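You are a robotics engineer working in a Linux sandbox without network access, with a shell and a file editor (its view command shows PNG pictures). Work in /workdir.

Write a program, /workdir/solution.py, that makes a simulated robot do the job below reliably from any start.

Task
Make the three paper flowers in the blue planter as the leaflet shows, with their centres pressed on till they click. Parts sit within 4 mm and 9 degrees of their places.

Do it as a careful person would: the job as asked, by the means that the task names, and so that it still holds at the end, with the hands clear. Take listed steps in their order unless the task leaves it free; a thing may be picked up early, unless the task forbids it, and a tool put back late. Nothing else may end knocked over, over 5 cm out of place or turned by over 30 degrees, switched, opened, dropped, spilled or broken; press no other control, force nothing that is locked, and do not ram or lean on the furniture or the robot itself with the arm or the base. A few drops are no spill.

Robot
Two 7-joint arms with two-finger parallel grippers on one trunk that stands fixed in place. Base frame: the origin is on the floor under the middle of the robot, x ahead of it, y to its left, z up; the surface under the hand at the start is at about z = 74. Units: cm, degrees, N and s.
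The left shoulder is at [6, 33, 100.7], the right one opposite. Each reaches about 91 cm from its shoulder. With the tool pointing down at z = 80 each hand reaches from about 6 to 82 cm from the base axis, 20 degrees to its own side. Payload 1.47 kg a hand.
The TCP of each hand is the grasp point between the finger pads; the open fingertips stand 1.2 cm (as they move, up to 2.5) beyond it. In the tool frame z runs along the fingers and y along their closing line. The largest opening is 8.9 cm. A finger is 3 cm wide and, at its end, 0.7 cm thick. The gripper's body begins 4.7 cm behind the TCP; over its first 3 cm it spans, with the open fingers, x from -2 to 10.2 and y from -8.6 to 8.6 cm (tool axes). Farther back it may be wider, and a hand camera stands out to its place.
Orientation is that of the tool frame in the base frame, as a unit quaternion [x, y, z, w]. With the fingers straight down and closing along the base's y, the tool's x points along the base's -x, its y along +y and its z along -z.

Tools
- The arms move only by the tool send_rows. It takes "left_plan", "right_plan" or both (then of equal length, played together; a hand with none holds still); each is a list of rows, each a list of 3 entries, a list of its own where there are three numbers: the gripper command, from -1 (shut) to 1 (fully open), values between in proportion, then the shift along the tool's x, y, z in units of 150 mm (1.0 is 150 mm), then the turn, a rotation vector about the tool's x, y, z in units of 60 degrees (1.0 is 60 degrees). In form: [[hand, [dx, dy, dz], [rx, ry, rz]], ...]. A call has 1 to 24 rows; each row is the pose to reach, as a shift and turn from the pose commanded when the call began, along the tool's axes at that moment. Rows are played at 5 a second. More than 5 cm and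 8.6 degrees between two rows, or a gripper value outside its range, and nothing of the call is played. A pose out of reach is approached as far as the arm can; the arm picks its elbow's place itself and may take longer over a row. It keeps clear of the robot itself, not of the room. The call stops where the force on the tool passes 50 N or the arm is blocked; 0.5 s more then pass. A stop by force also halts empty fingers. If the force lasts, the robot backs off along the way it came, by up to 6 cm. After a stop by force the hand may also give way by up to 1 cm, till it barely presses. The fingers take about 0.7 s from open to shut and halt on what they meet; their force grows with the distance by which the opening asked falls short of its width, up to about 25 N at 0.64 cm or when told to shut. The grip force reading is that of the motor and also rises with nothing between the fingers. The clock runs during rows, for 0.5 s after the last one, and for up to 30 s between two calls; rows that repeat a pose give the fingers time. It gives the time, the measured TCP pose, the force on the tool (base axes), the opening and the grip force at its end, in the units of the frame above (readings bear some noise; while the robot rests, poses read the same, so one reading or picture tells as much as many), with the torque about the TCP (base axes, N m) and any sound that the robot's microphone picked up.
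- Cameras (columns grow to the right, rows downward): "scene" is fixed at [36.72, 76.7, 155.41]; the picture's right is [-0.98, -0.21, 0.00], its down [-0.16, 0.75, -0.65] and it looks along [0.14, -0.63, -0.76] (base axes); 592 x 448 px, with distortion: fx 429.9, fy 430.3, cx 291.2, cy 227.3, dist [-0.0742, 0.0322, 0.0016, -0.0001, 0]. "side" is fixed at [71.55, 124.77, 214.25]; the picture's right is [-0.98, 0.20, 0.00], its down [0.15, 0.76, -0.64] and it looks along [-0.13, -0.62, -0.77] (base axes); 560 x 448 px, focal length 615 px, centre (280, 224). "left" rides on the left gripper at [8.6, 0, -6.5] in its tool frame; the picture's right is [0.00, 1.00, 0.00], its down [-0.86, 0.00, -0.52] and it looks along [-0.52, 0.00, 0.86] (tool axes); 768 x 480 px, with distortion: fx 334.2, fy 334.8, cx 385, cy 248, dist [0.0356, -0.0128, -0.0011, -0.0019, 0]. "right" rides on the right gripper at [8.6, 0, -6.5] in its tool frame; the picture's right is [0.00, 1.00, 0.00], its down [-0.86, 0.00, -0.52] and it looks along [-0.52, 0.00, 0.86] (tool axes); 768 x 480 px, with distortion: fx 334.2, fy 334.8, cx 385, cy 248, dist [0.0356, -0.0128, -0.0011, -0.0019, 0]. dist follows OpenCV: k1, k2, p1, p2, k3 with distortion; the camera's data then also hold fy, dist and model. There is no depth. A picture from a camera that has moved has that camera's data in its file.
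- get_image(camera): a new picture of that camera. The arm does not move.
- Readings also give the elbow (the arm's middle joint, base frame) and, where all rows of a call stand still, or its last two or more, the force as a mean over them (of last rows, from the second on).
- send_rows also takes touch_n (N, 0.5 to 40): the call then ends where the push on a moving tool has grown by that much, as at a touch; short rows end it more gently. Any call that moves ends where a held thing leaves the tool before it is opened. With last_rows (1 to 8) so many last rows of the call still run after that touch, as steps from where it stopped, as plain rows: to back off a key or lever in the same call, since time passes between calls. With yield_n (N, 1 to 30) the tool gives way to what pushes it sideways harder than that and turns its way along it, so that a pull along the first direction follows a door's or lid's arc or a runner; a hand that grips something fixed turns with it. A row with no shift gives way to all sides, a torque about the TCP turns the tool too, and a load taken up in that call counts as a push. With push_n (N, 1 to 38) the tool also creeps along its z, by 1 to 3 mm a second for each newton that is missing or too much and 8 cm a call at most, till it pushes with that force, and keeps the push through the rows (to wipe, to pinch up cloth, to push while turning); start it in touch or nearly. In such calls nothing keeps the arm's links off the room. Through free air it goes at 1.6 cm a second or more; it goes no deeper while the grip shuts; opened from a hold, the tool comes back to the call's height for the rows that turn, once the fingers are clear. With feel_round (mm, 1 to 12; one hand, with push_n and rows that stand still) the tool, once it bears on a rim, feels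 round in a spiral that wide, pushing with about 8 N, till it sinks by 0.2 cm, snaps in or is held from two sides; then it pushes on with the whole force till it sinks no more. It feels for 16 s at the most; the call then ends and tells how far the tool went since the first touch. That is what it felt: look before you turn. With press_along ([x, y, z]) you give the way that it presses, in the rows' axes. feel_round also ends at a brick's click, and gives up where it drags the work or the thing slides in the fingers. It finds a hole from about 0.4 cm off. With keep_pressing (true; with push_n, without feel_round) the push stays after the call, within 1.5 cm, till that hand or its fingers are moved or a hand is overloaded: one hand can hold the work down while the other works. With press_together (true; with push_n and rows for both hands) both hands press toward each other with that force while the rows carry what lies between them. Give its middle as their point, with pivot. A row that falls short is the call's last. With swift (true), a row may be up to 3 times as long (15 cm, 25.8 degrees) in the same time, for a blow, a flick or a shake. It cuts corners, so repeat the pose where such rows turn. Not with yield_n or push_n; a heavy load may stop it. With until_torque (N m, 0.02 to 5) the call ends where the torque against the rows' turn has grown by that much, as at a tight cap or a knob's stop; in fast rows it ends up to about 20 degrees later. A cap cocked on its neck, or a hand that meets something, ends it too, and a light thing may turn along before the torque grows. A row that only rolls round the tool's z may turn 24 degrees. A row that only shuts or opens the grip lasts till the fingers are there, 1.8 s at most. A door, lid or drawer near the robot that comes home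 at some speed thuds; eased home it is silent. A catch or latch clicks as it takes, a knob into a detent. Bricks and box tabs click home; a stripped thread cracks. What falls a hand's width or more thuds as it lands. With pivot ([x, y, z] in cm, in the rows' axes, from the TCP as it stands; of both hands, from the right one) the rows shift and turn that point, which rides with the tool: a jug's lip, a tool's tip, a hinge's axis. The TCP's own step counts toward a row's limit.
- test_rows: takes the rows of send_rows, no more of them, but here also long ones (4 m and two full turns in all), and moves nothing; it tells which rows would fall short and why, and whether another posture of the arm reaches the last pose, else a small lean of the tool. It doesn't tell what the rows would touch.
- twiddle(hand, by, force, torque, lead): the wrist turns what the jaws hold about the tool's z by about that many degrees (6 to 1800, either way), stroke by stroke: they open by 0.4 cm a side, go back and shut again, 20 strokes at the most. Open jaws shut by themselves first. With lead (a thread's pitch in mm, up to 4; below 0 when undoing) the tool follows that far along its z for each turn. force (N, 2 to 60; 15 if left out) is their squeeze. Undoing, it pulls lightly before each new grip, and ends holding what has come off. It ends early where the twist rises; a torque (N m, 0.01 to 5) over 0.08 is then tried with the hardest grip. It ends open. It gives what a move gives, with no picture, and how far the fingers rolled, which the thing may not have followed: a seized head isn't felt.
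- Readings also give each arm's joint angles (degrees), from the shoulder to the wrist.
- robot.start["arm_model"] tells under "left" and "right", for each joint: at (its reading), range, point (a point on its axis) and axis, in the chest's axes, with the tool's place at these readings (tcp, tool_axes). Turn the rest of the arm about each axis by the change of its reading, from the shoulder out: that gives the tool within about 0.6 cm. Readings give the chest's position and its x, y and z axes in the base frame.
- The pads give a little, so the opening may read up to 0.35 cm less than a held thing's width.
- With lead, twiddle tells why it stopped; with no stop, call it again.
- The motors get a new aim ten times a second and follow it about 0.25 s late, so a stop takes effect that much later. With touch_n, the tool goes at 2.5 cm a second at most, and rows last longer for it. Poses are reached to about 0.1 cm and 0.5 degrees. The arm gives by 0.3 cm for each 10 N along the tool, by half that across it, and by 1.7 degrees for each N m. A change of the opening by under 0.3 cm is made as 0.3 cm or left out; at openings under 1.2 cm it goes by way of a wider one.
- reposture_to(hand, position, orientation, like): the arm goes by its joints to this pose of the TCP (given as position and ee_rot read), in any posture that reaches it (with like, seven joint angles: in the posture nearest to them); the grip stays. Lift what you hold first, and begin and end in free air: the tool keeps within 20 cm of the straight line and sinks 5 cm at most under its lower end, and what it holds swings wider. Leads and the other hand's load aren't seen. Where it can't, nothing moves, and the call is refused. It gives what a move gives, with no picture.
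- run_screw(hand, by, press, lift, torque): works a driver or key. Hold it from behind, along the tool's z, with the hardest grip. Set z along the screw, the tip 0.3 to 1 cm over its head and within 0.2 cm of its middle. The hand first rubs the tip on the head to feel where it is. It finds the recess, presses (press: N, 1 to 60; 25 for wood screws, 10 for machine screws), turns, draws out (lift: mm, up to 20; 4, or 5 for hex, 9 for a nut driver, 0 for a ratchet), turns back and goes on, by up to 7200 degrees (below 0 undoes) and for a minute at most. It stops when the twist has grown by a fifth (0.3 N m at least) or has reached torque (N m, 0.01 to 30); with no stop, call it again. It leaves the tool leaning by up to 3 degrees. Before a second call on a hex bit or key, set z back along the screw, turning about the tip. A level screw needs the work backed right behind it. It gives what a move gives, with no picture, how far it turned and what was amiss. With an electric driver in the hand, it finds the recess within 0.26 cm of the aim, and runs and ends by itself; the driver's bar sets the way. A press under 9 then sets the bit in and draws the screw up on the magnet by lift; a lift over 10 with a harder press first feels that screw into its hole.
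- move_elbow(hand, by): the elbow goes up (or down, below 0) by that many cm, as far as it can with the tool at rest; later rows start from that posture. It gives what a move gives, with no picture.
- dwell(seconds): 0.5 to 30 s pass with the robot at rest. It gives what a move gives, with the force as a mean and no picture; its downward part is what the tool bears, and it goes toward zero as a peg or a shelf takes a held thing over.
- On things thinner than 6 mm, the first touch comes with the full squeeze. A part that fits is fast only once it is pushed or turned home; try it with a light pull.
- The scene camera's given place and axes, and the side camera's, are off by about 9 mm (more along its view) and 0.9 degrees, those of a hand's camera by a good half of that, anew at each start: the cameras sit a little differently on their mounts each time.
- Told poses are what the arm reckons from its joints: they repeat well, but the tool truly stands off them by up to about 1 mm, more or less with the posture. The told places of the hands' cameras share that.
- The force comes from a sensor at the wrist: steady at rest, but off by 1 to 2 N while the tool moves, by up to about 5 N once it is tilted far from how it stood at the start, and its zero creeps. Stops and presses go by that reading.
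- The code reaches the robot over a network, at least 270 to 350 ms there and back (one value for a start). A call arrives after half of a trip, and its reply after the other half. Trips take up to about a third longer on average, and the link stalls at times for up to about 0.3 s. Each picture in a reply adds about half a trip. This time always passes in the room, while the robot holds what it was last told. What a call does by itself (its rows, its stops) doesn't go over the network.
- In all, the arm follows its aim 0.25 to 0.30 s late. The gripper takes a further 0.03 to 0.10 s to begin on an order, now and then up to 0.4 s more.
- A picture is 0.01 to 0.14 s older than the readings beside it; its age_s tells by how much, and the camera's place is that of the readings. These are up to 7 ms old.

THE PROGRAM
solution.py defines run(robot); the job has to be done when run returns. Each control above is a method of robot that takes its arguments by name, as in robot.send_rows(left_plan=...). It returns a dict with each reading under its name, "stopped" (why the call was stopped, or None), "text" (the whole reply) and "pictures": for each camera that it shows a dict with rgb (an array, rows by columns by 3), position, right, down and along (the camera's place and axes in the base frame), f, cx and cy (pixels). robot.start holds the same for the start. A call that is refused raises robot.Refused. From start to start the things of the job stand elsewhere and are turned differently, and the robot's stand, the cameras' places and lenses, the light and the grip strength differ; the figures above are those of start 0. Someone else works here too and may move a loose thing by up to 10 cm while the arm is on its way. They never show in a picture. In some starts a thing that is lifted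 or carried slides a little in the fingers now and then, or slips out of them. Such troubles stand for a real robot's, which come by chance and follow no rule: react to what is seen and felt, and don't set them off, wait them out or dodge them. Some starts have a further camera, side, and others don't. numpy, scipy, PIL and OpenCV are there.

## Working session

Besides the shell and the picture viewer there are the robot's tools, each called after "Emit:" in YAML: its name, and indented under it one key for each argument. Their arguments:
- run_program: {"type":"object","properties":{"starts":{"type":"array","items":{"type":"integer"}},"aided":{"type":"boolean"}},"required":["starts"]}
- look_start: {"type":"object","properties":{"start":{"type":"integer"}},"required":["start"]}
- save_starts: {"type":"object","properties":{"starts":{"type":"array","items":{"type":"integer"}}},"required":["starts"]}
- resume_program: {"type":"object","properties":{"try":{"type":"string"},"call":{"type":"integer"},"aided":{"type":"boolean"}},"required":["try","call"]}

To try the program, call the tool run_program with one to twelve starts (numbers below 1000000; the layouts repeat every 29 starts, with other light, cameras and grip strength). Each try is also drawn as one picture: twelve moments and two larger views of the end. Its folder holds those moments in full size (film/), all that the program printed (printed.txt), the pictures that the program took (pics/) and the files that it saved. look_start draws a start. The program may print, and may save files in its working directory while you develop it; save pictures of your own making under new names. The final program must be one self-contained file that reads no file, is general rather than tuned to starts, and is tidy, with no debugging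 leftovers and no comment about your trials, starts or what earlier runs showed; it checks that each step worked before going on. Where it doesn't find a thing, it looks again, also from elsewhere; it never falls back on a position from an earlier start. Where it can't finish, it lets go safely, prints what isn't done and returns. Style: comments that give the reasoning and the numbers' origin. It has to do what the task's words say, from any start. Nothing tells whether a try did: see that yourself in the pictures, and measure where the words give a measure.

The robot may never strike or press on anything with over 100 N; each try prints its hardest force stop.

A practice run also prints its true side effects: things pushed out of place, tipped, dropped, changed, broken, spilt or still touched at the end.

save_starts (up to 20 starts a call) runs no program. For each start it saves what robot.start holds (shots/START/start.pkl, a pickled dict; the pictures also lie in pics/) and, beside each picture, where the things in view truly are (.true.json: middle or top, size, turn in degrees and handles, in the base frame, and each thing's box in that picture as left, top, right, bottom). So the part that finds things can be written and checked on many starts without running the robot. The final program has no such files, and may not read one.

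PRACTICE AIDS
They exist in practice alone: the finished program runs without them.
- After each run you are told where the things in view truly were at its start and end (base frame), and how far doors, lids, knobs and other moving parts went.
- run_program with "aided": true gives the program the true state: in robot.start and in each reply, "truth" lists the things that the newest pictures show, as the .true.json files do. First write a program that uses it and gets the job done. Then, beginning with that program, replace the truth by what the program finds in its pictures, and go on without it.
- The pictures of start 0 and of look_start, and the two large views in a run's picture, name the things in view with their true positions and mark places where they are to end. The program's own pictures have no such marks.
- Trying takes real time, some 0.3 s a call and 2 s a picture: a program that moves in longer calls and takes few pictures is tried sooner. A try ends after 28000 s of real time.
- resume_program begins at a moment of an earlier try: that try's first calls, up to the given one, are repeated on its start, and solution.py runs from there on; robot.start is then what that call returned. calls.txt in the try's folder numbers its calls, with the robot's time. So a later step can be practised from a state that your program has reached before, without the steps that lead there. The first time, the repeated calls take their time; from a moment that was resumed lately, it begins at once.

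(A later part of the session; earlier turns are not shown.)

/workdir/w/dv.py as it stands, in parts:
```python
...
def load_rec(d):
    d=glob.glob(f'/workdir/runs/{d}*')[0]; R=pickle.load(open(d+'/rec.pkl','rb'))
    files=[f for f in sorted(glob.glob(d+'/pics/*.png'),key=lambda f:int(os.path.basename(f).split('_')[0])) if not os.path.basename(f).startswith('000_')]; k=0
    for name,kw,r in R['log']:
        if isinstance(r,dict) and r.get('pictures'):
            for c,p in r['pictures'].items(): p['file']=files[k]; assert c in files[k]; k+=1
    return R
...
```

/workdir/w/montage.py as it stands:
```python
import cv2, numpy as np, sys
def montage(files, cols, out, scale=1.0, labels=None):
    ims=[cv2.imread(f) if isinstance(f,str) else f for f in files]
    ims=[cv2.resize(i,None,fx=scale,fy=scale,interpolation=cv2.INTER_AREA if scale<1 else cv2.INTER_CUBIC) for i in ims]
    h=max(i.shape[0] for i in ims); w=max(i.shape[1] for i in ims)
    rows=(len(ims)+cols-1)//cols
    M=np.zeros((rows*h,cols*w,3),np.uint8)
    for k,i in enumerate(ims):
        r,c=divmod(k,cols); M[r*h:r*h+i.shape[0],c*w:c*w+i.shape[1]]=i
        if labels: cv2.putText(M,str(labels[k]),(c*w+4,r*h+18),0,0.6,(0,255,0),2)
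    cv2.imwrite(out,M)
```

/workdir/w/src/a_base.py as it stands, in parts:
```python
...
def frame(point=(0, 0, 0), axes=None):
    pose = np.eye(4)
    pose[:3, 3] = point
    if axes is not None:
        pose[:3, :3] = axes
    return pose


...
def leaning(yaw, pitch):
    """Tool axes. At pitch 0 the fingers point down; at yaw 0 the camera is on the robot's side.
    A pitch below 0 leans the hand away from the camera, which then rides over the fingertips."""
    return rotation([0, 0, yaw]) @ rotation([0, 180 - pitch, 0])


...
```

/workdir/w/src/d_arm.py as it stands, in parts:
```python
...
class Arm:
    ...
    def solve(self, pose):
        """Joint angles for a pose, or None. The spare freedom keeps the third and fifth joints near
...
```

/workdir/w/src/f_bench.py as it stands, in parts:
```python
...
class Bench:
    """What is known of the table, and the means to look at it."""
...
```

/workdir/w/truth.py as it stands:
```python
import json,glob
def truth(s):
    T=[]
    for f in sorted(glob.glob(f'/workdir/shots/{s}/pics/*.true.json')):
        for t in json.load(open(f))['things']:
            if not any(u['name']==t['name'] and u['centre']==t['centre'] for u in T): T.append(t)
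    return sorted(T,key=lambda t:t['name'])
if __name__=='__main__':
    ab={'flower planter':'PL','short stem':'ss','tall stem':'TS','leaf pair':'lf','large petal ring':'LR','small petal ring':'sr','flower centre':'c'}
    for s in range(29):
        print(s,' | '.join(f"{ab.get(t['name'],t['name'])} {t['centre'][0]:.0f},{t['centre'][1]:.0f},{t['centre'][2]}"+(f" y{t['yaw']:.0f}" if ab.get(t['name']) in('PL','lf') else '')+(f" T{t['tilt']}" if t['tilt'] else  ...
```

```bash
cd /workdir/w; cat src/f_bench.py; cat dev_head.py x_survey.py dv.py t4.py
```

```text
# ---------------------------------------------------------------- the table and what is on it

KIT = {(SHORT, "green"): 2, (TALL, "green"): 1, (LEAF, "green"): 3, (LARGE, "pink"): 2, (LARGE, "purple"): 1,
       (SMALL, "white"): 2, (SMALL, "orange"): 1, (CENTRE, "yellow"): 3}

# How far a thing may be from where it is expected: along its x, y, z, and about them.
ROUGH = np.array([1, 1, 1, 25, 25, 25.0])
LOOSE = np.array([0.5, 0.5, 0.3, 5, 5, 10.0])
STANDING = np.array([0.5, 0.5, 0.05, 0.5, 0.5, 1.0])
MISFIT = 0.3   # right poses leave a tenth or so of the silhouette unexplained, wrong ones over a third


def aimed(point, axes, distance):
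    """The tool pose that shows a point a little over the middle of the picture, clear of the fingers."""
    sight = apply(CAMERA_IN_TOOL, [0, -0.2 * distance, distance])
    return frame(point - axes @ sight, axes)


class Bench:
    """What is known of the table, and the means to look at it."""

    def __init__(self, robot):
        readings = dict(robot.start)
        self.arms = [Arm(robot, name, readings) for name in ("right", "left")]
        self.views = [View(robot.start["pictures"][arm.name], arm) for arm in self.arms]
        self.things = []
        self.planter = None
        # Until the table has been seen, the hands stay about as high as they start.
        self.room = grid(np.arange(48, 100, 3.0), np.arange(-70, 70, 3.0), [TABLE + 20]).reshape(-1, 3)

    def cloud(self, arm, without=()):
        """Everything that this arm must not touch."""
        other = self.arms[arm is self.arms[0]]
        return np.vstack([self.room, arm_cloud(other)]
                         + [thing.cloud for thing in self.things if thing is not arm.load and thing not in without])

    def home(self, arm):
        """High in front of its own shoulder, out of the other arm's way."""
        return frame((arm.shoulder[0] + 26, arm.shoulder[1] + 2 * arm.side, TABLE + 28), leaning(180, 0))

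    def park(self, arm):
        if norm(arm.pose - self.home(arm)) > 1 and not Route(arm, self.cloud(arm)).follow(self.home(arm)):
            raise Trouble(f"no way home for the {arm.name} arm")

    def travel(self, arm, goal):
        self.park(self.arms[arm is self.arms[0]])
        if not Route(arm, self.cloud(arm)).follow(goal):
            self.park(arm)
            if not Route(arm, self.cloud(arm)).follow(goal):
                raise Trouble(f"no free way for the {arm.name} arm")

    def visit(self, arm, poses):
        """Take a picture from the first of these poses that is roomy; None if none is."""
        route = Route(arm, self.cloud(arm))
        for pose in poses:
            joints = arm.solve(pose)
            if joints is not None and route.room(pose, joints) > ROOMY:
                self.travel(arm, pose)
                return arm.look()
        return None

    def far_side(self, arm, point):
        """The yaw that puts the camera on the side away from the shoulder, the middle of the wrist's range."""
        return heading(point - arm.shoulder) + 180

    def overview(self, arm):
        """Pictures straight down from 38 cm, each 85 cm wide, over this arm's half of the table."""
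        views = []
        for x, y in ((52, 33), (70, 33), (70, 10), (48, 8)):
            point = np.array([x, y * arm.side, TABLE + 27])
            views.append(self.visit(arm, [frame(point + lift * UP, leaning(self.far_side(arm, point), pitch))
                                          for lift in (0, 4) for pitch in (-35, -25, -45)]))
        return [view for view in views if view]

    def circle_planter(self, arm):
        """Pictures of the planter's holes from all round, near and far, steep and slanting."""
        top = apply(self.planter.pose, UP * PLANTER.height)
        views = []
        for turn, pitch, distance in ((-135, 0, 22), (-70, -45, 18), (0, -10, 20), (0, -50, 26), (70, -30, 17), (135, -5, 24)):
            yaw = self.far_side(arm, top) + turn
            views.append(self.visit(arm, [aimed(top, leaning(yaw + more, pitch), distance + back)
                                          for back in (0, 5, 10) for more in (0, 20, -20)]))
        return [view for view in views if view]


    def hole(self, along):
        return apply(self.planter.pose, (along, 0, PLANTER.height))

    def measure_table_colour(self, arm, views):
        points = grid(np.arange(30, 75.0), np.arange(-45, 45.0), [TABLE])[:, :, 0]
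        tones = np.vstack([chroma(view.sample(view.rgb, view.project(points)))
                           [view.sample(view.unhidden(), view.project(points)) > 0] for view in views])
        middle = np.median(tones, axis=0)
        table = (norm(tones[:, :2] - middle[:2], axis=1) < 0.15) & (np.abs(tones[:, 2] - middle[2] + 0.2) < 0.4)
        arm.table_colour = np.median(tones[table], axis=0) * np.float32([1, 1, 1, 0])

    def calibrate(self, arm, views):
        """Bundle adjustment of the camera's seat and the planter's place on the holes seen from all round."""
        for _ in range(2):   # the second pass finds the holes that the first, rough seat missed
            found = [(view, along, find_hole(view, self.hole(along))) for view in views for along in HOLES]
            found = [(view, along, view.project(point)) for view, along, point in found if point is not None]
            if len(found) < 10:
                return False
            before = self.planter.pose

            def residual(values):
                arm.mount = frame(values[:3], rotation(values[3:6]))
                arm.offset = UP * values[6]
                self.planter.pose = before @ frame((*values[7:9], 0)) @ spin(values[9])
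                misses = [view.project(self.hole(along)) - pixel for view, along, pixel in found]
                return np.concatenate([*misses, values[:6] * 0.4])   # the seat is off by some 6 mm and 0.6 degrees

            result = least_squares(residual, np.zeros(10), loss="soft_l1", f_scale=0.5)
            misses = residual(result.x)[:-6]
        arm.trust(arm.look())
        return np.percentile(np.abs(misses), 85) < 0.8

    def patches(self, thing, views, margin=0.6, cell=0.06):
        """Cut-outs of a thing, without what may stand before it or be mistaken for it."""
        patches = []
        for view in views:
            hidden = [(other.shape, view.tool @ view.hold if other is view.load else other.pose)
                      for other in self.things if other is not thing
                      and (other is view.load or other.colour == thing.colour or other.top > thing.top + 0.4)]
            patches.append(Patch(view, thing.shape, thing.colour, thing.pose, hidden, margin, cell))
        return patches

    def best_patches(self, thing, views, count=4, **options):
        """The cut-outs of the views that show the thing wholly and from near."""
        views = [view for view in views if np.all(np.abs(view.project(thing.middle) - view.centre) < view.size / 2)]
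        patches = self.patches(thing, views, **options)
        worth = []
        for patch in patches:
            drawn = patch.draw(thing.pose)
            seen = (patch.seen * patch.weight * cv2.dilate(drawn, disc(0.6 / patch.cell))).sum()
            shown = min((drawn * patch.weight).sum(), 1.3 * seen) / (drawn.sum() + 1)
            worth.append(shown ** 3 / norm(patch.view.camera[:3, 3] - thing.middle) * (shown > 0.4))
        return [patches[i] for i in np.argsort(worth)[::-1][:count] if worth[i] > 0]

    def make_out(self, thing, views):
        """Find how a roughly placed part lies: flat, askew on some edge, on its side or upside down."""
        kind = thing.kind
        patches = self.best_patches(thing, views, margin=1.6, cell=0.1)
        if len(patches) < 2:
            return False
        turns = [(0, 0, 0), (180, 0, 0), (25, 0, 0), (-25, 0, 0), (0, 25, 0), (0, -25, 0)]
        turns += [(90, 0, 0), (-90, 0, 0)] * (kind in (LEAF, CENTRE)) + [(0, 90, 0), (0, -90, 0)] * (kind is CENTRE)
        middle = thing.pose @ frame(kind.middle)
        fits = [fit(patches, kind, middle @ frame(axes=rotation(turn)) @ frame(-kind.middle), ROUGH) for turn in turns]
        # Most parts stand upright, so another way of lying has to fit clearly better.
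        thing.pose = min(fits, key=lambda found: found[1] * (1 if found[0][2, 2] > 0.7 else 1.15))[0]
        return self.refine(thing, [patch.view for patch in patches], LOOSE)

    def refine(self, thing, views, spread):
        """Fit a thing to these views; if it is not there, leave it as it was and return False."""
        before = thing.pose
        for margin, cell in ((1.5, 0.12), (0.6, 0.06)):
            patches = self.patches(thing, views, margin, cell)
            thing.pose = fit(patches, thing.kind, before, spread, thing.pose)[0]
        thing.misfit = misfit(patches, thing.pose)
        if thing.misfit > MISFIT:
            thing.pose = before
        return thing.misfit <= MISFIT

    def find_planter(self, views):
        top = PLANTER.above(PLANTER.height)
        for pose in Map.matches(Map(views, TABLE + PLANTER.height).share("blue"), top, 0.3, 1):
            self.planter.pose = pose
            return True
        return False

    def shapes(self):
        return [(thing.shape, thing.pose) for thing in self.things if all(thing is not arm.load for arm in self.arms)]

    def find_stems(self, views):
        """Standing stems are the thin columns that are green at every height."""
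        green = np.mean([Map(views, TABLE + z, self.shapes()).share("green") for z in (4.5, 6.5, 8.5, 10.5)], axis=0)
        for pose in Map.matches(green, Kind("shaft", [circle(0.45, 0)]), 0.4, 5):
            stem = Thing(TALL, "green", shifted(pose, UP * BOARD))
            stem.sunk = SOCKET_HEIGHT
            patches = self.best_patches(stem, views, 5, margin=1.0, cell=0.1)
            if len(patches) < 2:
                continue
            fits = []
            for kind in STEMS:
                for patch in patches:
                    patch.shape = kind.above(stem.sunk)
                fits.append((*fit(patches, kind, stem.pose, STANDING), kind))
            stem.pose, _, stem.kind = min(fits, key=lambda found: found[1])
            if self.missing(stem.kind, "green") and self.refine(stem, [patch.view for patch in patches], STANDING):
                self.things += [stem, Thing(SOCKET, "wood", frame(stem.pose[:3, 3]))]

    def missing(self, kind, colour):
        return KIT[kind, colour] - sum(thing.kind is kind and thing.colour == colour for thing in self.things)

    def find_parts(self, views):
        """Add the parts that these views show and that are not yet known."""
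        if any(self.missing(kind, "green") for kind in STEMS):
            self.find_stems(views)
        level = Map(views, TABLE + 1.2, self.shapes())
        bare = Map.bare(views, TABLE + BOARD / 2)
        for kind, colour in KIT:
            if kind in STEMS or not self.missing(kind, colour):
                continue
            for pose in Map.matches(level.share(colour), kind, 0.25, self.missing(kind, colour) + 3):
                # A part lies on wood, unlike the flowers printed on the leaflet.
                around = np.abs(norm(Map.XY - pose[:2, 3], axis=-1) - kind.span - 1.5) < 1
                thing = Thing(kind, colour, shifted(pose, UP * BOARD / 2))
                if self.missing(kind, colour) and bare[around].mean() > 0.5 and self.make_out(thing, views):
                    self.things.append(thing)

    def map_room(self, views):
        """Carve away the space through which some view saw the table. What remains, and is no part
        of the job, is furniture or wall: the leaflet, the tin, the basket, and whatever they hide."""
        levels = np.arange(0.5, 30, 2.5)
        solid = np.array([~Map.bare(views, TABLE + z) for z in levels])
        for thing in self.things:
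            solid[0] &= ~Map.footprint(thing.kind, thing.pose, 3.0 if thing is self.planter else 1.5)
        solid[0] = ndimage.binary_opening(solid[0], disc(1.5 / Map.CELL)) & (Map.XY[..., 0] > 33)
        solid[0] = ndimage.binary_closing(np.pad(solid[0], 9, "edge"), disc(2 / Map.CELL))[9:-9, 9:-9]
        columns = np.cumprod(solid, axis=0)[:, ::5, ::5] > 0
        columns = np.concatenate([columns[:1], columns, *[columns[-1:]] * 12])   # walls go on upwards
        skin = columns & ~ndimage.binary_erosion(columns, border_value=1)
        layer, i, j = np.nonzero(skin)
        self.room = np.column_stack([Map.XY[::5, ::5][i, j], TABLE + levels[0] + 2.5 * layer])



# ---- dev only
import pickle, time, traceback
np.set_printoptions(precision=2, suppress=True, linewidth=170)
class Rec:
    def __init__(s, robot):
        s._r = robot; s.start = robot.start; s.Refused = robot.Refused; s.log = []; s.n = 0
    def __getattr__(s, name):
        f = getattr(s._r, name)
        def g(**kw):
            try: r = f(**kw)
            except s._r.Refused as e:
                s.log.append((name, kw, str(e))); print('REFUSED', name, str(e)[:200]); raise
            s.n += 1
            q = dict(r)
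            if r.get('pictures'): q['pictures'] = {c: {k: v for k, v in p.items() if k != 'rgb'} for c, p in r['pictures'].items()}
            s.log.append((name, kw, q))
            odd = [l for l in r['text'].split('\n') if l and not l.startswith(('left_', 'right_', 'chest', 'clock', 'truth', 'stopped'))]
            if odd and name != 'get_image' and any('leant' in l or 'heard' in l or 'short' in l for l in odd): print('   [%d]' % s.n, name, [l[:110] for l in odd][:3])
            return r
        return g
    def save(s):
        pickle.dump(dict(start=s.start, log=s.log), open('rec.pkl', 'wb'))
def run(robot):
    robot = Rec(robot); t0 = time.process_time()
    try:
        b = Bench(robot)
        for arm in b.arms: b.views += b.overview(arm)
        print('views', len(b.views), robot.n, b.arms[0].readings['clock'])
        T = [t for t in b.arms[0].readings['truth'] if 'planter' in t['name']][0]
        b.planter = Thing(PLANTER, 'blue', frame((*T['centre'][:2], 74)) @ spin(T['yaw']))
        b.things = [b.planter]
        b.room = grid(np.arange(48, 100, 3.0), np.arange(-70, 70, 3.0), [TABLE + 20]).reshape(-1, 3)
        b.room = b.room[(b.room[:, 0] > 76) | (b.room[:, 1] > T['centre'][1] + 17)]
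        for arm in b.arms[::-1]: print(arm.name, len(b.circle_planter(arm)))
        for arm in b.arms: b.park(arm)
        print(robot.n, b.arms[0].readings['clock'], time.process_time() - t0)
    except Exception: traceback.print_exc()
    robot.save()
import pickle,time,types,glob,sys
exec(''.join(open(f).read() for f in sorted(glob.glob('/workdir/w/src/*.py'))))
np.set_printoptions(precision=2,suppress=True,linewidth=170)
from montage import montage
def show(p,pose,z=3):
    im=np.exp(p.tones+p.view.arm.table_colour)[...,:3]; g=im[...,2]; im=np.stack([im[...,1]*g,g,im[...,0]*g],-1)-4
    im=255*(np.clip(im,0,255)/255)**0.7*(0.45+0.55*p.weight[...,None])
    im=cv2.resize(im.astype(np.uint8),None,fx=z,fy=z,interpolation=cv2.INTER_CUBIC)
    for a,c in((p.seen,(255,255,0)),(p.draw(pose),(0,0,255))):
        m=(cv2.resize(a,None,fx=z,fy=z,interpolation=cv2.INTER_LINEAR)>0.5).astype(np.uint8)
        cv2.drawContours(im,cv2.findContours(m,cv2.RETR_LIST,cv2.CHAIN_APPROX_NONE)[0],-1,c,1)
    return im
import os
def load_rec(d):
    d=glob.glob(f'/workdir/runs/{d}*')[0]; R=pickle.load(open(d+'/rec.pkl','rb'))
    files=[f for f in sorted(glob.glob(d+'/pics/*.png'),key=lambda f:int(os.path.basename(f).split('_')[0])) if not os.path.basename(f).startswith('000_')]; k=0
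    for name,kw,r in R['log']:
        if isinstance(r,dict) and r.get('pictures'):
            for c,p in r['pictures'].items(): p['file']=files[k]; assert c in files[k]; k+=1
    return R
def rgb(p):
    if 'rgb' not in p: p['rgb']=cv2.imread(p['file'])[:,:,::-1].copy()
    return p
def rec_views(R):
    b=Bench(types.SimpleNamespace(start=R['start'])); A={a.name:a for a in b.arms}; V=list(b.views)
    for name,kw,r in R['log']:
        if isinstance(r,dict):
            b.arms[0].readings.update(r)
            if name=='get_image': V.append(View(rgb(r['pictures'][kw['camera']]),A[kw['camera']]))
    return b,V

from truth import truth
TN={'planter':'flower planter','large ring':'large petal ring','small ring':'small petal ring','centre':'flower centre'}
def cmp(t,T):
    c=[u for u in T if u['name']==TN.get(t.kind.name,t.kind.name)]
    if not c: return ''
    m=apply(t.pose,UP*c[0]['size'][2]/2); u=min(c,key=lambda u:norm(m-u['centre']))
    dy=wrap(heading(t.pose[:,0])-u['yaw'],360/t.kind.folds) if t.kind.folds else 0
    return f"{str(t):18} {m.round(1)} err {m-u['centre']} yaw {dy:.0f} tilt {t.tilt:.0f}/{u['tilt']} mf {getattr(t,'misfit',0):.2f}"
exec(open('dv.py').read())
for d in sys.argv[1:]:
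    b,V=rec_views(load_rec(d)); T=truth(int(d.split('start')[1])%29); t0=time.time()
    for a in b.arms: b.measure_table_colour(a,[v for v in V[:10] if v.arm is a]); a.look=lambda:None; a.trust=lambda v:None
    b.planter=Thing(PLANTER,'blue',np.eye(4)); b.things=[b.planter]; print(b.find_planter(V[:10]),cmp(b.planter,T),time.time()-t0)
    for a in b.arms: print(a.name,b.calibrate(a,[v for v in V if v.arm is a]),a.mount[:3,3],turn_of(a.mount),a.offset,cmp(b.planter,T))
    print(time.time()-t0); b.find_parts(V); print(time.time()-t0)
    for t in b.things[1:]:
        if t.kind is not SOCKET: print(cmp(t,T))
    b.map_room(V); print(len(b.room),time.time()-t0)
    im=np.zeros((400,800,3),np.uint8)
    for p in b.room[np.argsort(b.room[:,2])]: cv2.circle(im,(int(400-p[1]*5),int(540-p[0]*5)),3,tuple(int(c) for c in cv2.applyColorMap(np.uint8([[min(255,(p[2]-74)*8)]]),cv2.COLORMAP_JET)[0,0]),-1)
    for t in b.things:
        for p in t.cloud: cv2.circle(im,(int(400-p[1]*5),int(540-p[0]*5)),1,(255,255,255),-1)
    cv2.imwrite(f'room_{d}.png',im)
montage([f'room_{d}.png' for d in sys.argv[1:]],2,'m0.png')
```

```bash
cd /workdir/w; cat truth.py
```

```text
import json,glob
def truth(s):
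    T=[]
    for f in sorted(glob.glob(f'/workdir/shots/{s}/pics/*.true.json')):
        for t in json.load(open(f))['things']:
            if not any(u['name']==t['name'] and u['centre']==t['centre'] for u in T): T.append(t)
    return sorted(T,key=lambda t:t['name'])
if __name__=='__main__':
    ab={'flower planter':'PL','short stem':'ss','tall stem':'TS','leaf pair':'lf','large petal ring':'LR','small petal ring':'sr','flower centre':'c'}
    for s in range(29):
        print(s,' | '.join(f"{ab.get(t['name'],t['name'])} {t['centre'][0]:.0f},{t['centre'][1]:.0f},{t['centre'][2]}"+(f" y{t['yaw']:.0f}" if ab.get(t['name']) in('PL','lf') else '')+(f" T{t['tilt']}" if t['tilt'] else '') for t in truth(s)))
```

```bash
cd /workdir/w; python truth.py | cut -c1-420; ls ../runs; sed -n 1,200p e6.py | head -120
```

```text
0 c 67,7,74.8 | c 62,-6,75.6 | c 71,-6,75.6 | PL 57,13,76.3 y-81 | LR 42,37,74.7 | LR 76,44,75.5 | LR 58,47,75.5 | lf 50,-23,75.4 y-21 T27 | lf 88,-17,74.7 y-79 | lf 66,-33,74.7 y154 | ss 55,34,81.6 | ss 66,34,81.6 | sr 62,-17,75.4 | sr 44,-10,74.6 | sr 74,-12,75.4 | TS 76,34,83.6
1 c 49,-9,75.6 | c 62,1,74.8 | c 68,-9,75.6 | PL 53,10,76.3 y-82 | LR 44,41,75.0 T14 | LR 70,35,75.5 | LR 58,42,75.6 T2 | lf 45,-38,74.7 y164 | lf 61,-30,75.5 y11 | lf 74,-29,75.5 y-77 | ss 50,28,81.6 | ss 60,28,81.6 | sr 60,-20,75.4 | sr 38,-14,74.6 | sr 70,-20,75.4 | TS 71,28,83.6
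2 c 62,-2,75.2 T28 | c 64,11,74.8 | c 71,25,74.8 | PL 56,12,76.3 y-86 | LR 43,34,74.7 | LR 76,44,75.5 | LR 52,47,75.6 T2 | lf 63,-26,75.5 y-54 | lf 68,-35,74.7 y-121 | lf 78,-28,75.2 y-77 T20 | ss 55,34,81.6 | ss 66,34,81.6 | sr 70,-10,75.4 | sr 57,-10,75.4 | sr 79,-14,75.4 | TS 76,34,83.6
3 c 61,-9,74.8 | c 60,-1,74.8 | c 70,8,74.8 | PL 54,4,76.3 y-90 | LR 46,32,75.5 | LR 71,34,75.5 | LR 60,34,75.5 | lf 44,-35,75.0 y40 T19 | lf 52,-44,74.7 y-24 | lf 56,-36,75.5 y179 | ss 50,24,81.6 | ss 60,24,81.6 | sr 56,-20,75.4 | sr 46,-27,75.4 | sr 68,-25,75.5 T2 | TS 71,24,83.6
4 c 63,-1,74.8 | c 61,-10,74.8 T180 | c 67,14,74.8 | PL 55,3,76.3 y-88 | LR 47,32,75.5 | LR 71,34,75.5 | LR 60,34,75.5 | lf 55,-39,74.9 y92 T13 | lf 65,-34,75.5 y172 | lf 86,-29,74.7 y130 | ss 50,24,81.6 | ss 60,24,81.6 | sr 58,-25,75.5 T2 | sr 40,-28,74.6 | sr 68,-24,75.4 | TS 71,24,83.6
5 c 50,-13,74.8 | c 47,-8,74.8 | c 64,-20,75.6 | PL 57,-3,76.3 y-96 | LR 40,29,74.7 | LR 71,30,75.5 | LR 52,32,75.5 | lf 55,-39,75.5 y-156 | lf 67,-47,74.7 y-35 | lf 83,-32,74.7 y-36 | ss 50,18,81.6 | ss 60,18,81.6 | sr 58,-31,75.4 | sr 47,-28,75.4 | sr 69,-28,75.4 | TS 71,18,83.6
6 c 60,-7,75.6 | c 47,-5,74.8 | c 74,2,74.8 | PL 61,13,76.3 y-87 | LR 48,41,75.3 T26 | LR 74,42,75.6 T2 | LR 60,41,75.5 | lf 59,-30,74.7 y-88 T2 | lf 67,-32,74.7 y-127 | lf 89,-23,74.7 y93 | ss 54,33,81.6 | ss 64,33,81.6 | sr 68,-18,75.4 | sr 52,-14,75.4 | sr 76,-21,75.5 T3 | TS 75,34,83.6
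7 c 65,10,74.8 | c 65,0,74.8 | c 72,12,74.8 | PL 57,13,76.3 y-92 | LR 51,46,75.5 | LR 76,44,75.5 | LR 66,44,75.5 | lf 49,-29,74.8 y-125 T7 | lf 61,-32,74.7 y148 | lf 72,-33,74.7 y-174 | ss 55,34,81.6 | ss 66,34,81.6 | sr 60,-15,75.4 | sr 39,-14,74.6 | sr 80,-13,75.4 | TS 76,34,83.6
8 c 62,-19,75.6 | c 68,-7,74.8 | c 69,-13,74.8 | PL 59,-4,76.3 y-88 | LR 55,30,75.5 | LR 76,30,75.5 | LR 66,30,75.5 | lf 51,-49,74.7 y-97 | lf 72,-37,75.5 y174 | lf 68,-48,74.7 y39 | ss 55,18,81.6 | ss 66,18,81.6 | sr 61,-26,75.4 | sr 44,-25,74.6 | sr 80,-31,75.4 | TS 76,18,83.6
9 c 61,-12,75.6 | c 63,-0,74.8 | c 71,-8,75.6 | PL 50,8,76.3 y-67 | LR 46,36,75.5 | LR 70,35,75.5 | LR 60,40,75.5 | lf 42,-38,74.7 y-37 | lf 53,-38,74.7 y-87 | lf 66,-39,74.7 y12 | ss 50,28,81.6 | ss 60,28,81.6 | sr 60,-20,75.4 | sr 46,-21,75.4 | sr 73,-25,75.4 | TS 71,28,83.6
10 c 59,0,74.8 | c 58,-8,75.6 | c 72,6,74.8 | PL 50,7,76.3 y-99 | LR 37,32,74.7 | LR 71,40,75.5 | LR 60,40,75.5 | lf 84,-29,74.7 y12 | lf 59,-29,75.5 y126 | lf 49,-37,74.7 y-155 | ss 50,28,81.6 | ss 60,28,81.6 | sr 56,-19,75.4 | sr 39,-19,74.6 | sr 70,-14,75.4 | TS 71,28,83.6
11 c 60,-23,75.6 | c 52,-13,74.8 | c 77,-20,74.8 | PL 61,-7,76.3 y-94 | LR 42,19,74.7 | LR 76,21,75.5 T1 | LR 61,24,75.5 | lf 63,-54,74.7 y-109 | lf 53,-48,75.1 y36 T29 | lf 78,-46,75.5 y72 | ss 55,14,81.6 | ss 66,14,81.6 | sr 66,-32,75.4 | sr 56,-33,75.4 | sr 78,-37,75.4 | TS 76,14,83.6
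12 c 53,-15,74.8 | c 66,-16,74.8 | c 70,-3,74.8 | PL 58,-7,76.3 y-90 | LR 43,23,74.7 | LR 76,24,75.5 | LR 66,24,75.5 | lf 69,-53,74.7 y96 | lf 61,-51,74.7 y140 | lf 71,-42,75.5 y-89 | ss 55,14,81.6 | ss 66,14,81.6 | sr 62,-34,75.4 | sr 48,-34,74.6 | sr 80,-33,75.4 | TS 76,14,83.6
13 c 58,-16,75.6 | c 65,-13,75.6 | c 74,-5,74.8 | PL 61,4,76.3 y-75 | LR 53,32,75.5 | LR 76,34,75.5 | LR 66,34,75.5 | lf 53,-36,75.5 y-89 | lf 92,-26,74.7 y-171 | lf 74,-42,74.7 y-136 | ss 55,24,81.6 | ss 66,24,81.6 | sr 68,-25,75.4 T1 | sr 50,-27,75.1 T28 | sr 76,-26,75.4 | TS 76,24,83.6
14 c 56,-7,75.6 | c 52,-5,75.6 | c 72,12,74.8 | PL 58,13,76.3 y-90 | LR 41,35,74.7 | LR 76,44,75.5 | LR 66,44,75.5 | lf 84,-16,74.7 y47 | lf 66,-33,74.7 y106 | lf 45,-22,74.7 y-95 | ss 55,34,81.6 | ss 66,34,81.6 | sr 66,-16,75.4 | sr 57,-19,75.4 | sr 76,-16,75.4 | TS 76,34,83.6
15 c 52,-22,75.6 | c 68,-5,74.8 | c 76,-5,74.8 | PL 57,-2,76.3 y-85 | LR 43,21,74.7 | LR 76,30,75.5 | LR 66,30,75.5 | lf 50,-40,74.8 y-88 T12 | lf 58,-38,75.5 y76 | lf 80,-40,75.5 y-162 | ss 55,18,81.6 | ss 66,18,81.6 | sr 66,-30,75.4 | sr 43,-30,74.6 | sr 76,-28,75.5 T2 | TS 76,18,83.6
16 c 54,-13,75.6 | c 60,-5,74.8 | c 72,9,74.8 | PL 52,3,76.3 y-89 | LR 49,32,75.5 | LR 70,33,75.5 | LR 60,33,75.5 | lf 40,-37,74.7 y-138 | lf 58,-45,74.7 y-105 | lf 82,-30,74.7 y-46 | ss 49,21,81.6 | ss 60,22,81.6 | sr 58,-21,75.4 | sr 39,-24,74.6 | sr 70,-26,75.4 | TS 71,22,83.6
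17 c 62,1,74.8 | c 62,-6,74.8 | c 67,12,74.8 | PL 50,3,76.3 y-94 | LR 37,26,74.7 | LR 71,34,75.5 | LR 61,31,75.5 | lf 56,-32,75.5 y176 | lf 67,-50,74.7 y-10 | lf 79,-32,74.7 y-114 | ss 50,24,81.6 | ss 60,24,81.6 | sr 55,-23,75.4 | sr 40,-28,74.6 | sr 68,-22,75.4 | TS 71,24,83.6
18 c 66,-10,74.8 | c 66,-16,74.8 | c 68,-3,74.8 | PL 58,-7,76.3 y-90 | LR 52,25,75.6 T3 | LR 76,24,75.5 | LR 66,24,75.5 | lf 46,-50,74.7 y-152 | lf 70,-44,75.5 y-28 | lf 70,-55,74.7 y20 | ss 55,14,81.6 | ss 66,14,81.6 | sr 70,-35,75.4 | sr 49,-32,74.8 T14 | sr 78,-33,75.4 | TS 76,14,83.6
19 c 59,-6,74.8 | c 48,-12,75.6 | c 71,18,74.8 | PL 54,9,76.3 y-103 | LR 37,32,74.7 | LR 71,40,75.5 | LR 55,41,75.5 | lf 50,-28,75.5 y-180 | lf 36,-34,74.7 y111 | lf 58,-37,74.7 y-158 | ss 50,28,81.6 | ss 60,28,81.6 | sr 64,-22,75.4 | sr 46,-22,75.4 | sr 70,-20,75.4 | TS 71,28,83.6
20 c 71,-5,74.8 | c 69,-16,75.6 | c 72,14,74.8 | PL 63,4,76.3 y-95 | LR 56,34,75.5 | LR 81,34,75.5 | LR 70,34,75.5 | lf 60,-38,74.9 y170 T13 | lf 50,-41,74.7 y81 | lf 76,-42,74.7 y129 | ss 60,24,81.6 | ss 70,24,81.6 | sr 73,-23,75.4 | sr 47,-22,74.6 | sr 84,-22,75.4 | TS 81,24,83.6
21 c 56,-9,75.6 | c 55,-13,75.6 | c 68,-10,75.6 | PL 56,9,76.3 y-100 | LR 35,38,74.7 | LR 70,36,75.5 | LR 60,40,75.5 | lf 55,-28,75.5 y-152 | lf 57,-44,74.7 y133 | lf 72,-37,74.7 y23 | ss 50,28,81.6 | ss 60,28,81.6 | sr 63,-18,75.4 | sr 39,-16,74.6 | sr 75,-22,75.4 | TS 71,28,83.6
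22 c 60,-6,74.8 | c 46,-22,75.6 | c 66,-2,74.8 | PL 50,-0,76.3 y-83 | LR 41,20,74.7 | LR 71,30,75.5 | LR 61,26,75.5 | lf 60,-38,75.5 y172 | lf 87,-30,74.7 y144 | lf 81,-38,74.7 y23 | ss 50,18,81.6 | ss 60,18,81.6 | sr 60,-30,75.4 | sr 36,-25,74.6 | sr 70,-28,75.4 | TS 71,18,83.6
23 c 52,10,74.8 | c 51,-8,75.6 | c 72,21,74.8 | PL 59,14,76.3 y-97 | LR 46,36,74.7 | LR 75,41,75.5 | LR 60,47,75.5 | lf 39,-22,74.7 y101 | lf 76,-35,74.7 y-126 | lf 63,-36,74.7 y128 | ss 55,34,81.6 | ss 66,34,81.6 | sr 67,-17,75.5 T3 | sr 45,-17,74.6 | sr 78,-15,75.5 T3 | TS 76,34,83.6
24 c 41,-25,74.8 | c 63,-18,74.8 | c 71,2,74.8 | PL 52,-8,76.3 y-85 | LR 36,16,74.7 | LR 71,24,75.5 | LR 60,24,75.5 | lf 37,-45,74.7 y102 | lf 87,-39,74.7 y143 | lf 66,-54,74.7 y-177 | ss 50,14,81.6 | ss 60,14,81.6 | sr 58,-33,75.4 | sr 45,-36,75.1 T31 | sr 68,-40,75.4 | TS 71,14,83.6
25 c 50,-19,75.6 | c 60,-10,74.8 | c 72,-9,74.8 | PL 51,-2,76.3 y-75 | LR 38,20,74.7 | LR 73,27,75.6 T2 | LR 60,30,75.5 | lf 54,-43,75.2 y-91 T20 | lf 71,-43,75.0 y5 T30 | lf 46,-50,74.7 y-155 | ss 50,18,81.6 | ss 60,18,81.6 | sr 65,-30,75.4 | sr 48,-26,75.4 | sr 73,-27,75.4 | TS 71,18,83.6
26 c 40,-6,74.8 | c 62,11,74.8 | c 65,19,74.8 | PL 55,12,76.3 y-91 | LR 36,36,74.7 | LR 71,44,75.5 | LR 54,41,75.5 | lf 39,-23,74.7 y53 | lf 61,-38,74.7 y69 | lf 81,-14,74.7 y164 | ss 50,34,81.6 | ss 60,34,81.6 | sr 63,-16,75.4 | sr 47,-16,75.4 | sr 70,-16,75.4 | TS 71,34,83.6
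27 c 62,-9,74.8 | c 60,1,74.8 | c 61,13,74.8 | PL 50,2,76.3 y-87 | LR 37,35,74.7 | LR 72,32,75.6 T3 | LR 60,32,75.6 T4 | lf 46,-34,75.5 y135 | lf 77,-34,75.1 y4 T17 | lf 54,-45,74.7 y148 | ss 50,24,81.6 | ss 60,24,81.6 | sr 62,-28,75.4 | sr 38,-21,74.6 | sr 73,-24,75.4 | TS 71,24,83.6
28 c 47,-3,74.8 | c 53,-16,75.6 | c 65,5,74.8 | PL 54,2,76.3 y-89 | LR 49,31,75.5 | LR 73,31,75.5 | LR 60,34,75.5 | lf 84,-26,74.7 y-23 | lf 56,-46,74.7 y162 | lf 78,-34,74.8 y178 T9 | ss 50,24,81.6 | ss 60,24,81.6 | sr 57,-24,75.4 | sr 44,-21,74.9 T16 | sr 66,-29,75.4 | TS 71,24,83.6
003_start4
004_start0
005_start0
006_start0
007_start0
008_start3
009_start3
010_start3
011_start3
012_start3
013_start0
013_start11
013_start4
def tr(x,name,near):
    T=[t for t in x.last['truth'] if t['name']==name]
    t=min(T,key=lambda t:np.linalg.norm(np.array(t['centre'][:2])-near[:2])); print('   truth',name,t['centre'],t['yaw'],t['tilt'],t['foot_top_z']); return t
def true_tcp(x,h,P):
    Rc=np.array([P['right'],P['down'],P['along']]).T; R=Rc@np.array([[0,1,0],[-0.8562,0,-0.5166],[-0.5166,0,0.8562]])
    return P['position']-R@CAM
def txt(r): print('   ',r['stopped'],[l for l in r['text'].split('\n') if not any(l.startswith(k) for k in('left','right','chest','clock','truth'))][:3])

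def txt(r): print('   ',(r['stopped'] or '')[:20],[l[:90] for l in r['text'].split('\n') if not any(l.startswith(k) for k in('left','right','chest','clock','truth','stopped'))][:3],[k for k in r if not any(k.startswith(j) for j in('left','right','chest','clock','truth','stopped','text','pictures'))])
COR=np.array([-1.3,0,2.5])
def pick(x,h,name,xy,z,R,w,op,up,G=COR):
    o=R@G
    rp(x,h,np.array([xy[0],xy[1],up])-o,R); x.grip(h,op); hov=np.array([0,0,6 if 'stem' in name else 2.5])
    x.move(h,np.array([xy[0],xy[1],z])+hov-o,R); P=x.pic(h,'pre '+name); t=tr(x,name,np.array(xy)); e=true_tcp(x,h,P)-x.pose(h)[0]; print('  e',e)
    p=np.array([*t['centre'][:2],z])-e-o
    x.move(h,p+hov,R); r=x.move(h,p,R,step=0.4,touch_n=2); print('down: G z',(x.pose(h)[0]+o+e)[2]-t['foot_top_z'][0]); txt(r)
    if r['stopped']: x.move(h,x.pose(h)[0]+[0,0,0.05])
    r=x.grip(h,w-0.6,2); x.show(h,'shut'); txt(r)
    x.move(h,p+[0,0,5],R,step=1.0); x.show(h,'lift'); x.move(h,np.array([xy[0],xy[1],up])-o,R)
    return t
def place(x,h,name,xy,z0,z1,R,up,op,f=3,press=0,G=COR):
    o=R@G
    rp(x,h,np.array([xy[0],xy[1],up])-o,R); x.move(h,np.array([xy[0],xy[1],z0])-o,R); P=x.pic(h,'held '+name); t=tr(x,name,np.array(xy)); e=true_tcp(x,h,P)-x.pose(h)[0]; print('  e',e)
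    p=x.pose(h)[0]; d=np.array(xy)-t['centre'][:2]
    if np.abs(d).max()>2: print('LOST'); return
    p[:2]+=d
    x.move(h,p,R); r=x.move(h,[p[0],p[1],z1-o[2]],R,step=0.3,touch_n=f); x.show(h,'placed'); txt(r)
    x.pic(h,'placed '+name); tr(x,name,np.array(xy))
    r=x.grip(h,op,2); txt(r); x.move(h,[p[0],p[1],up-o[2]],R,step=1.5); x.pic(h,'after '+name); return tr(x,name,np.array(xy))
def run(robot):
    x=X(robot); x.pic('scene')
    rp(x,'right',[45,-15,90],ori(200,-35)); x.grip('right',1.8); x.move('right',[42,-10,78]);x.move('right',[42,-10,76],step=0.2,touch_n=1.5); x.show('right','table'); P=x.pic('right'); print(true_tcp(x,'right',P))
    x.move('right',[42,-10,90]); rp(x,'right',[40,-25,97],ori(-20))
    H=[53.5,4.5]
    pick(x,'left','tall stem',[71.1,23.5],92.4-4.4,ori(170,-30),1.04,3,102,np.array([0,0,0.6]))
    place(x,'left','tall stem',H,93,87,ori(160,-30),102,3,G=np.array([0,0,0.6]))
    s=tr(x,'tall stem',np.array(H)); top=s['foot_top_z'][1]; H=s['centre'][:2]
    rp(x,'left',[35,40,100],ori(60))
    pick(x,'right','leaf pair',[51.5,-44.2],74.3,ori(180+31,-37),1.86,3.2,100)
    place(x,'right','leaf pair',H,top+1.2,80.3,ori(180,-37),100,3.2)
    rp(x,'right',[40,-25,97],ori(-20))
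    pick(x,'left','large petal ring',[71.1,34.5],75.05,ori(180,-35),1.6,2.6,100)
    place(x,'left','large petal ring',H,top+1.5,top-3.5,ori(180,-35),100,2.6)
    rp(x,'left',[35,40,100],ori(60))
    pick(x,'right','small petal ring',[45.8,-26.7],75.2,ori(197,-35),1.6,2.6,100)
    place(x,'right','small petal ring',H,top+1.5,top-2.5,ori(180,-35),100,2.6)
    pick(x,'right','flower centre',[69.9,7.6],74.3,ori(210,-35),2.1,3.4,100)
    t=place(x,'right','flower centre',H,top+1.2,top-1.5,ori(210,-35),100,3.2)
    rp(x,'right',[H[0],H[1],100],ori(210,0)); x.grip('right',0.0)
    r=x.move('right',[H[0],H[1],top+1],step=0.4,touch_n=2); x.show('right','touch'); txt(r)
    for f in (5,10,15,20,28,36):
        r=x.up(x.r.send_rows(right_plan=[[-1,[0,0,0],[0,0,0]]]*8,push_n=f)); x.show('right','push'); txt(r)
    x.move('right',[H[0],H[1],100]); x.pic('right','end'); tr(x,'flower centre',np.array(H))
    for t in x.last['truth']:
        if np.hypot(t['centre'][0]-H[0],t['centre'][1]-H[1])<1: print(t['name'],t['centre'],t['yaw'],t['tilt'],t['foot_top_z'])
    x.save()
```

View /workdir/start0/pics/000_scene.png

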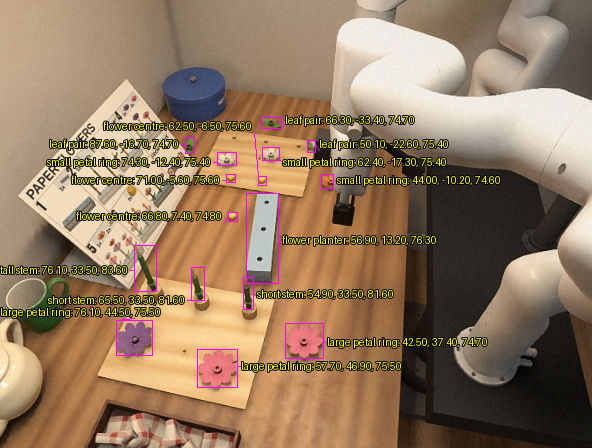

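```bash
cd /workdir/w; cat > t6.py <<'EOF'
exec(open('dv.py').read())
R=load_rec('013_start0'); b=Bench(types.SimpleNamespace(start=R['start']))
print(R['start']['text'][:1500])
for a in b.arms: print(a.name,a.shoulder,a.limits.T)
def yaws(arm,p,pitch,G=(-1.3,0,2.5)):
    s=''
    for y in range(0,360,15):
        Rm=leaning(y,pitch); s+='#' if arm.solve(frame(np.array(p)-Rm@G,Rm)) is not None else '.'
    return s
for p in [(50,0,80.8),(50,0,93),(60,0,93),(63,13,93),(63,-15,93),(57,22,93),(57,22,80.8),(50,-17,80.8),(50,-17,94),(36,36,74.5),(36,-25,74.5),(37,-45,74.3),(92,-26,74.3),(87,-39,74.3),(70,-55,74.3),(40,0,74.3),(42,-10,74.3),(81,34,75.3),(77,-20,74.3)]:
    print(p,' '.join(a.name[0]+yaws(a,p,-38) for a in b.arms),' '.join(a.name[0]+yaws(a,p,-20) for a in b.arms))
EOF
python t6.py
```

```text
clock: 0.0
left_position: [38.4, 25.86, 105.71]
left_ee_rot: [-0.001, 1.0, 0.0, 0.0]
left_force: [0.0, 0.0, 0.0]
left_torque: [0.0, 0.0, 0.0]
left_finger_gap: 8.89
left_grasp_force: 0.0
left_joint angles: [67.0, -40.3, -38.9, 127.8, -24.0, 86.1, -142.8]
left_elbow: [2.79, 48.9, 125.7]
right_position: [38.42, -7.54, 106.13]
right_ee_rot: [0.0, 1.0, 0.0, -0.001]
right_force: [0.0, 0.0, 0.0]
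right_torque: [0.0, 0.0, 0.0]
right_finger_gap: 8.89
right_grasp_force: 0.0
right_joint angles: [42.8, -13.1, -4.2, 115.1, -1.0, 78.0, -141.1]
right_elbow: [5.19, -34.29, 130.39]
chest position: [-0.0, -0.01, 100.7]
chest axes: [[1.0, 0.0004, 0.0], [-0.0004, 1.0, 0.0], [0.0, 0.0, 1.0]]
right [  6.01 -33.01 100.7 ] [[-169. -110. -169.    3. -169.  -89. -169.]
 [ 169.  112.  169.  175.  169.  172.  169.]]
left [  5.99  32.99 100.7 ] [[-169. -110. -169.    3. -169.  -89. -169.]
 [ 169.  112.  169.  175.  169.  172.  169.]]
(50, 0, 80.8) r#....################### l####################.... r##..#################### l#####################..#
(50, 0, 93) r......################## l.##################..... r##..#################### l#####################..#
(60, 0, 93) r........#############... l....#############....... r.......################. l..################......
(63, 13, 93) r..........##########.... l....###############..... r............#######..... l.####################...
(63, -15, 93) r......###############... l.....#########.......... r...##################### l.......######...........
(57, 22, 93) r...........#########.... l.#####################.. r.............#####...... l.######################.
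(57, 22, 80.8) r...........#########.... l.######################. r............#######..... l.######################.
(50, -17, 80.8) r#..##########.########## l...#############........ r#..##################### l..###############.......
(50, -17, 94) r#..##################### l...############......... r#..##################### l...#############........
(36, 36, 74.5) r............#########... l...####...........#####. r.............########... l..####..............####
(36, -25, 74.5) r...#####...........##### l.##############......... r...####.............#### l#################.......
(37, -45, 74.3) r.#####..........#####... l.......##............... r######...........#####.. l........................
(92, -26, 74.3) r........................ l........................ r........................ l........................
(87, -39, 74.3) r..........#####......... l........................ r........................ l........................
(70, -55, 74.3) r.....#############...... l........................ r....###############..... l........................
(40, 0, 74.3) r##...################### l####################...# r##...################### l####################...#
(42, -10, 74.3) r#...##########.######### l###################....# r##..#################### l####################..##
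(81, 34, 75.3) r........................ l........#########....... r........................ l.........#######........
(77, -20, 74.3) r........##########...... l........................ r........##########...... l........................
```

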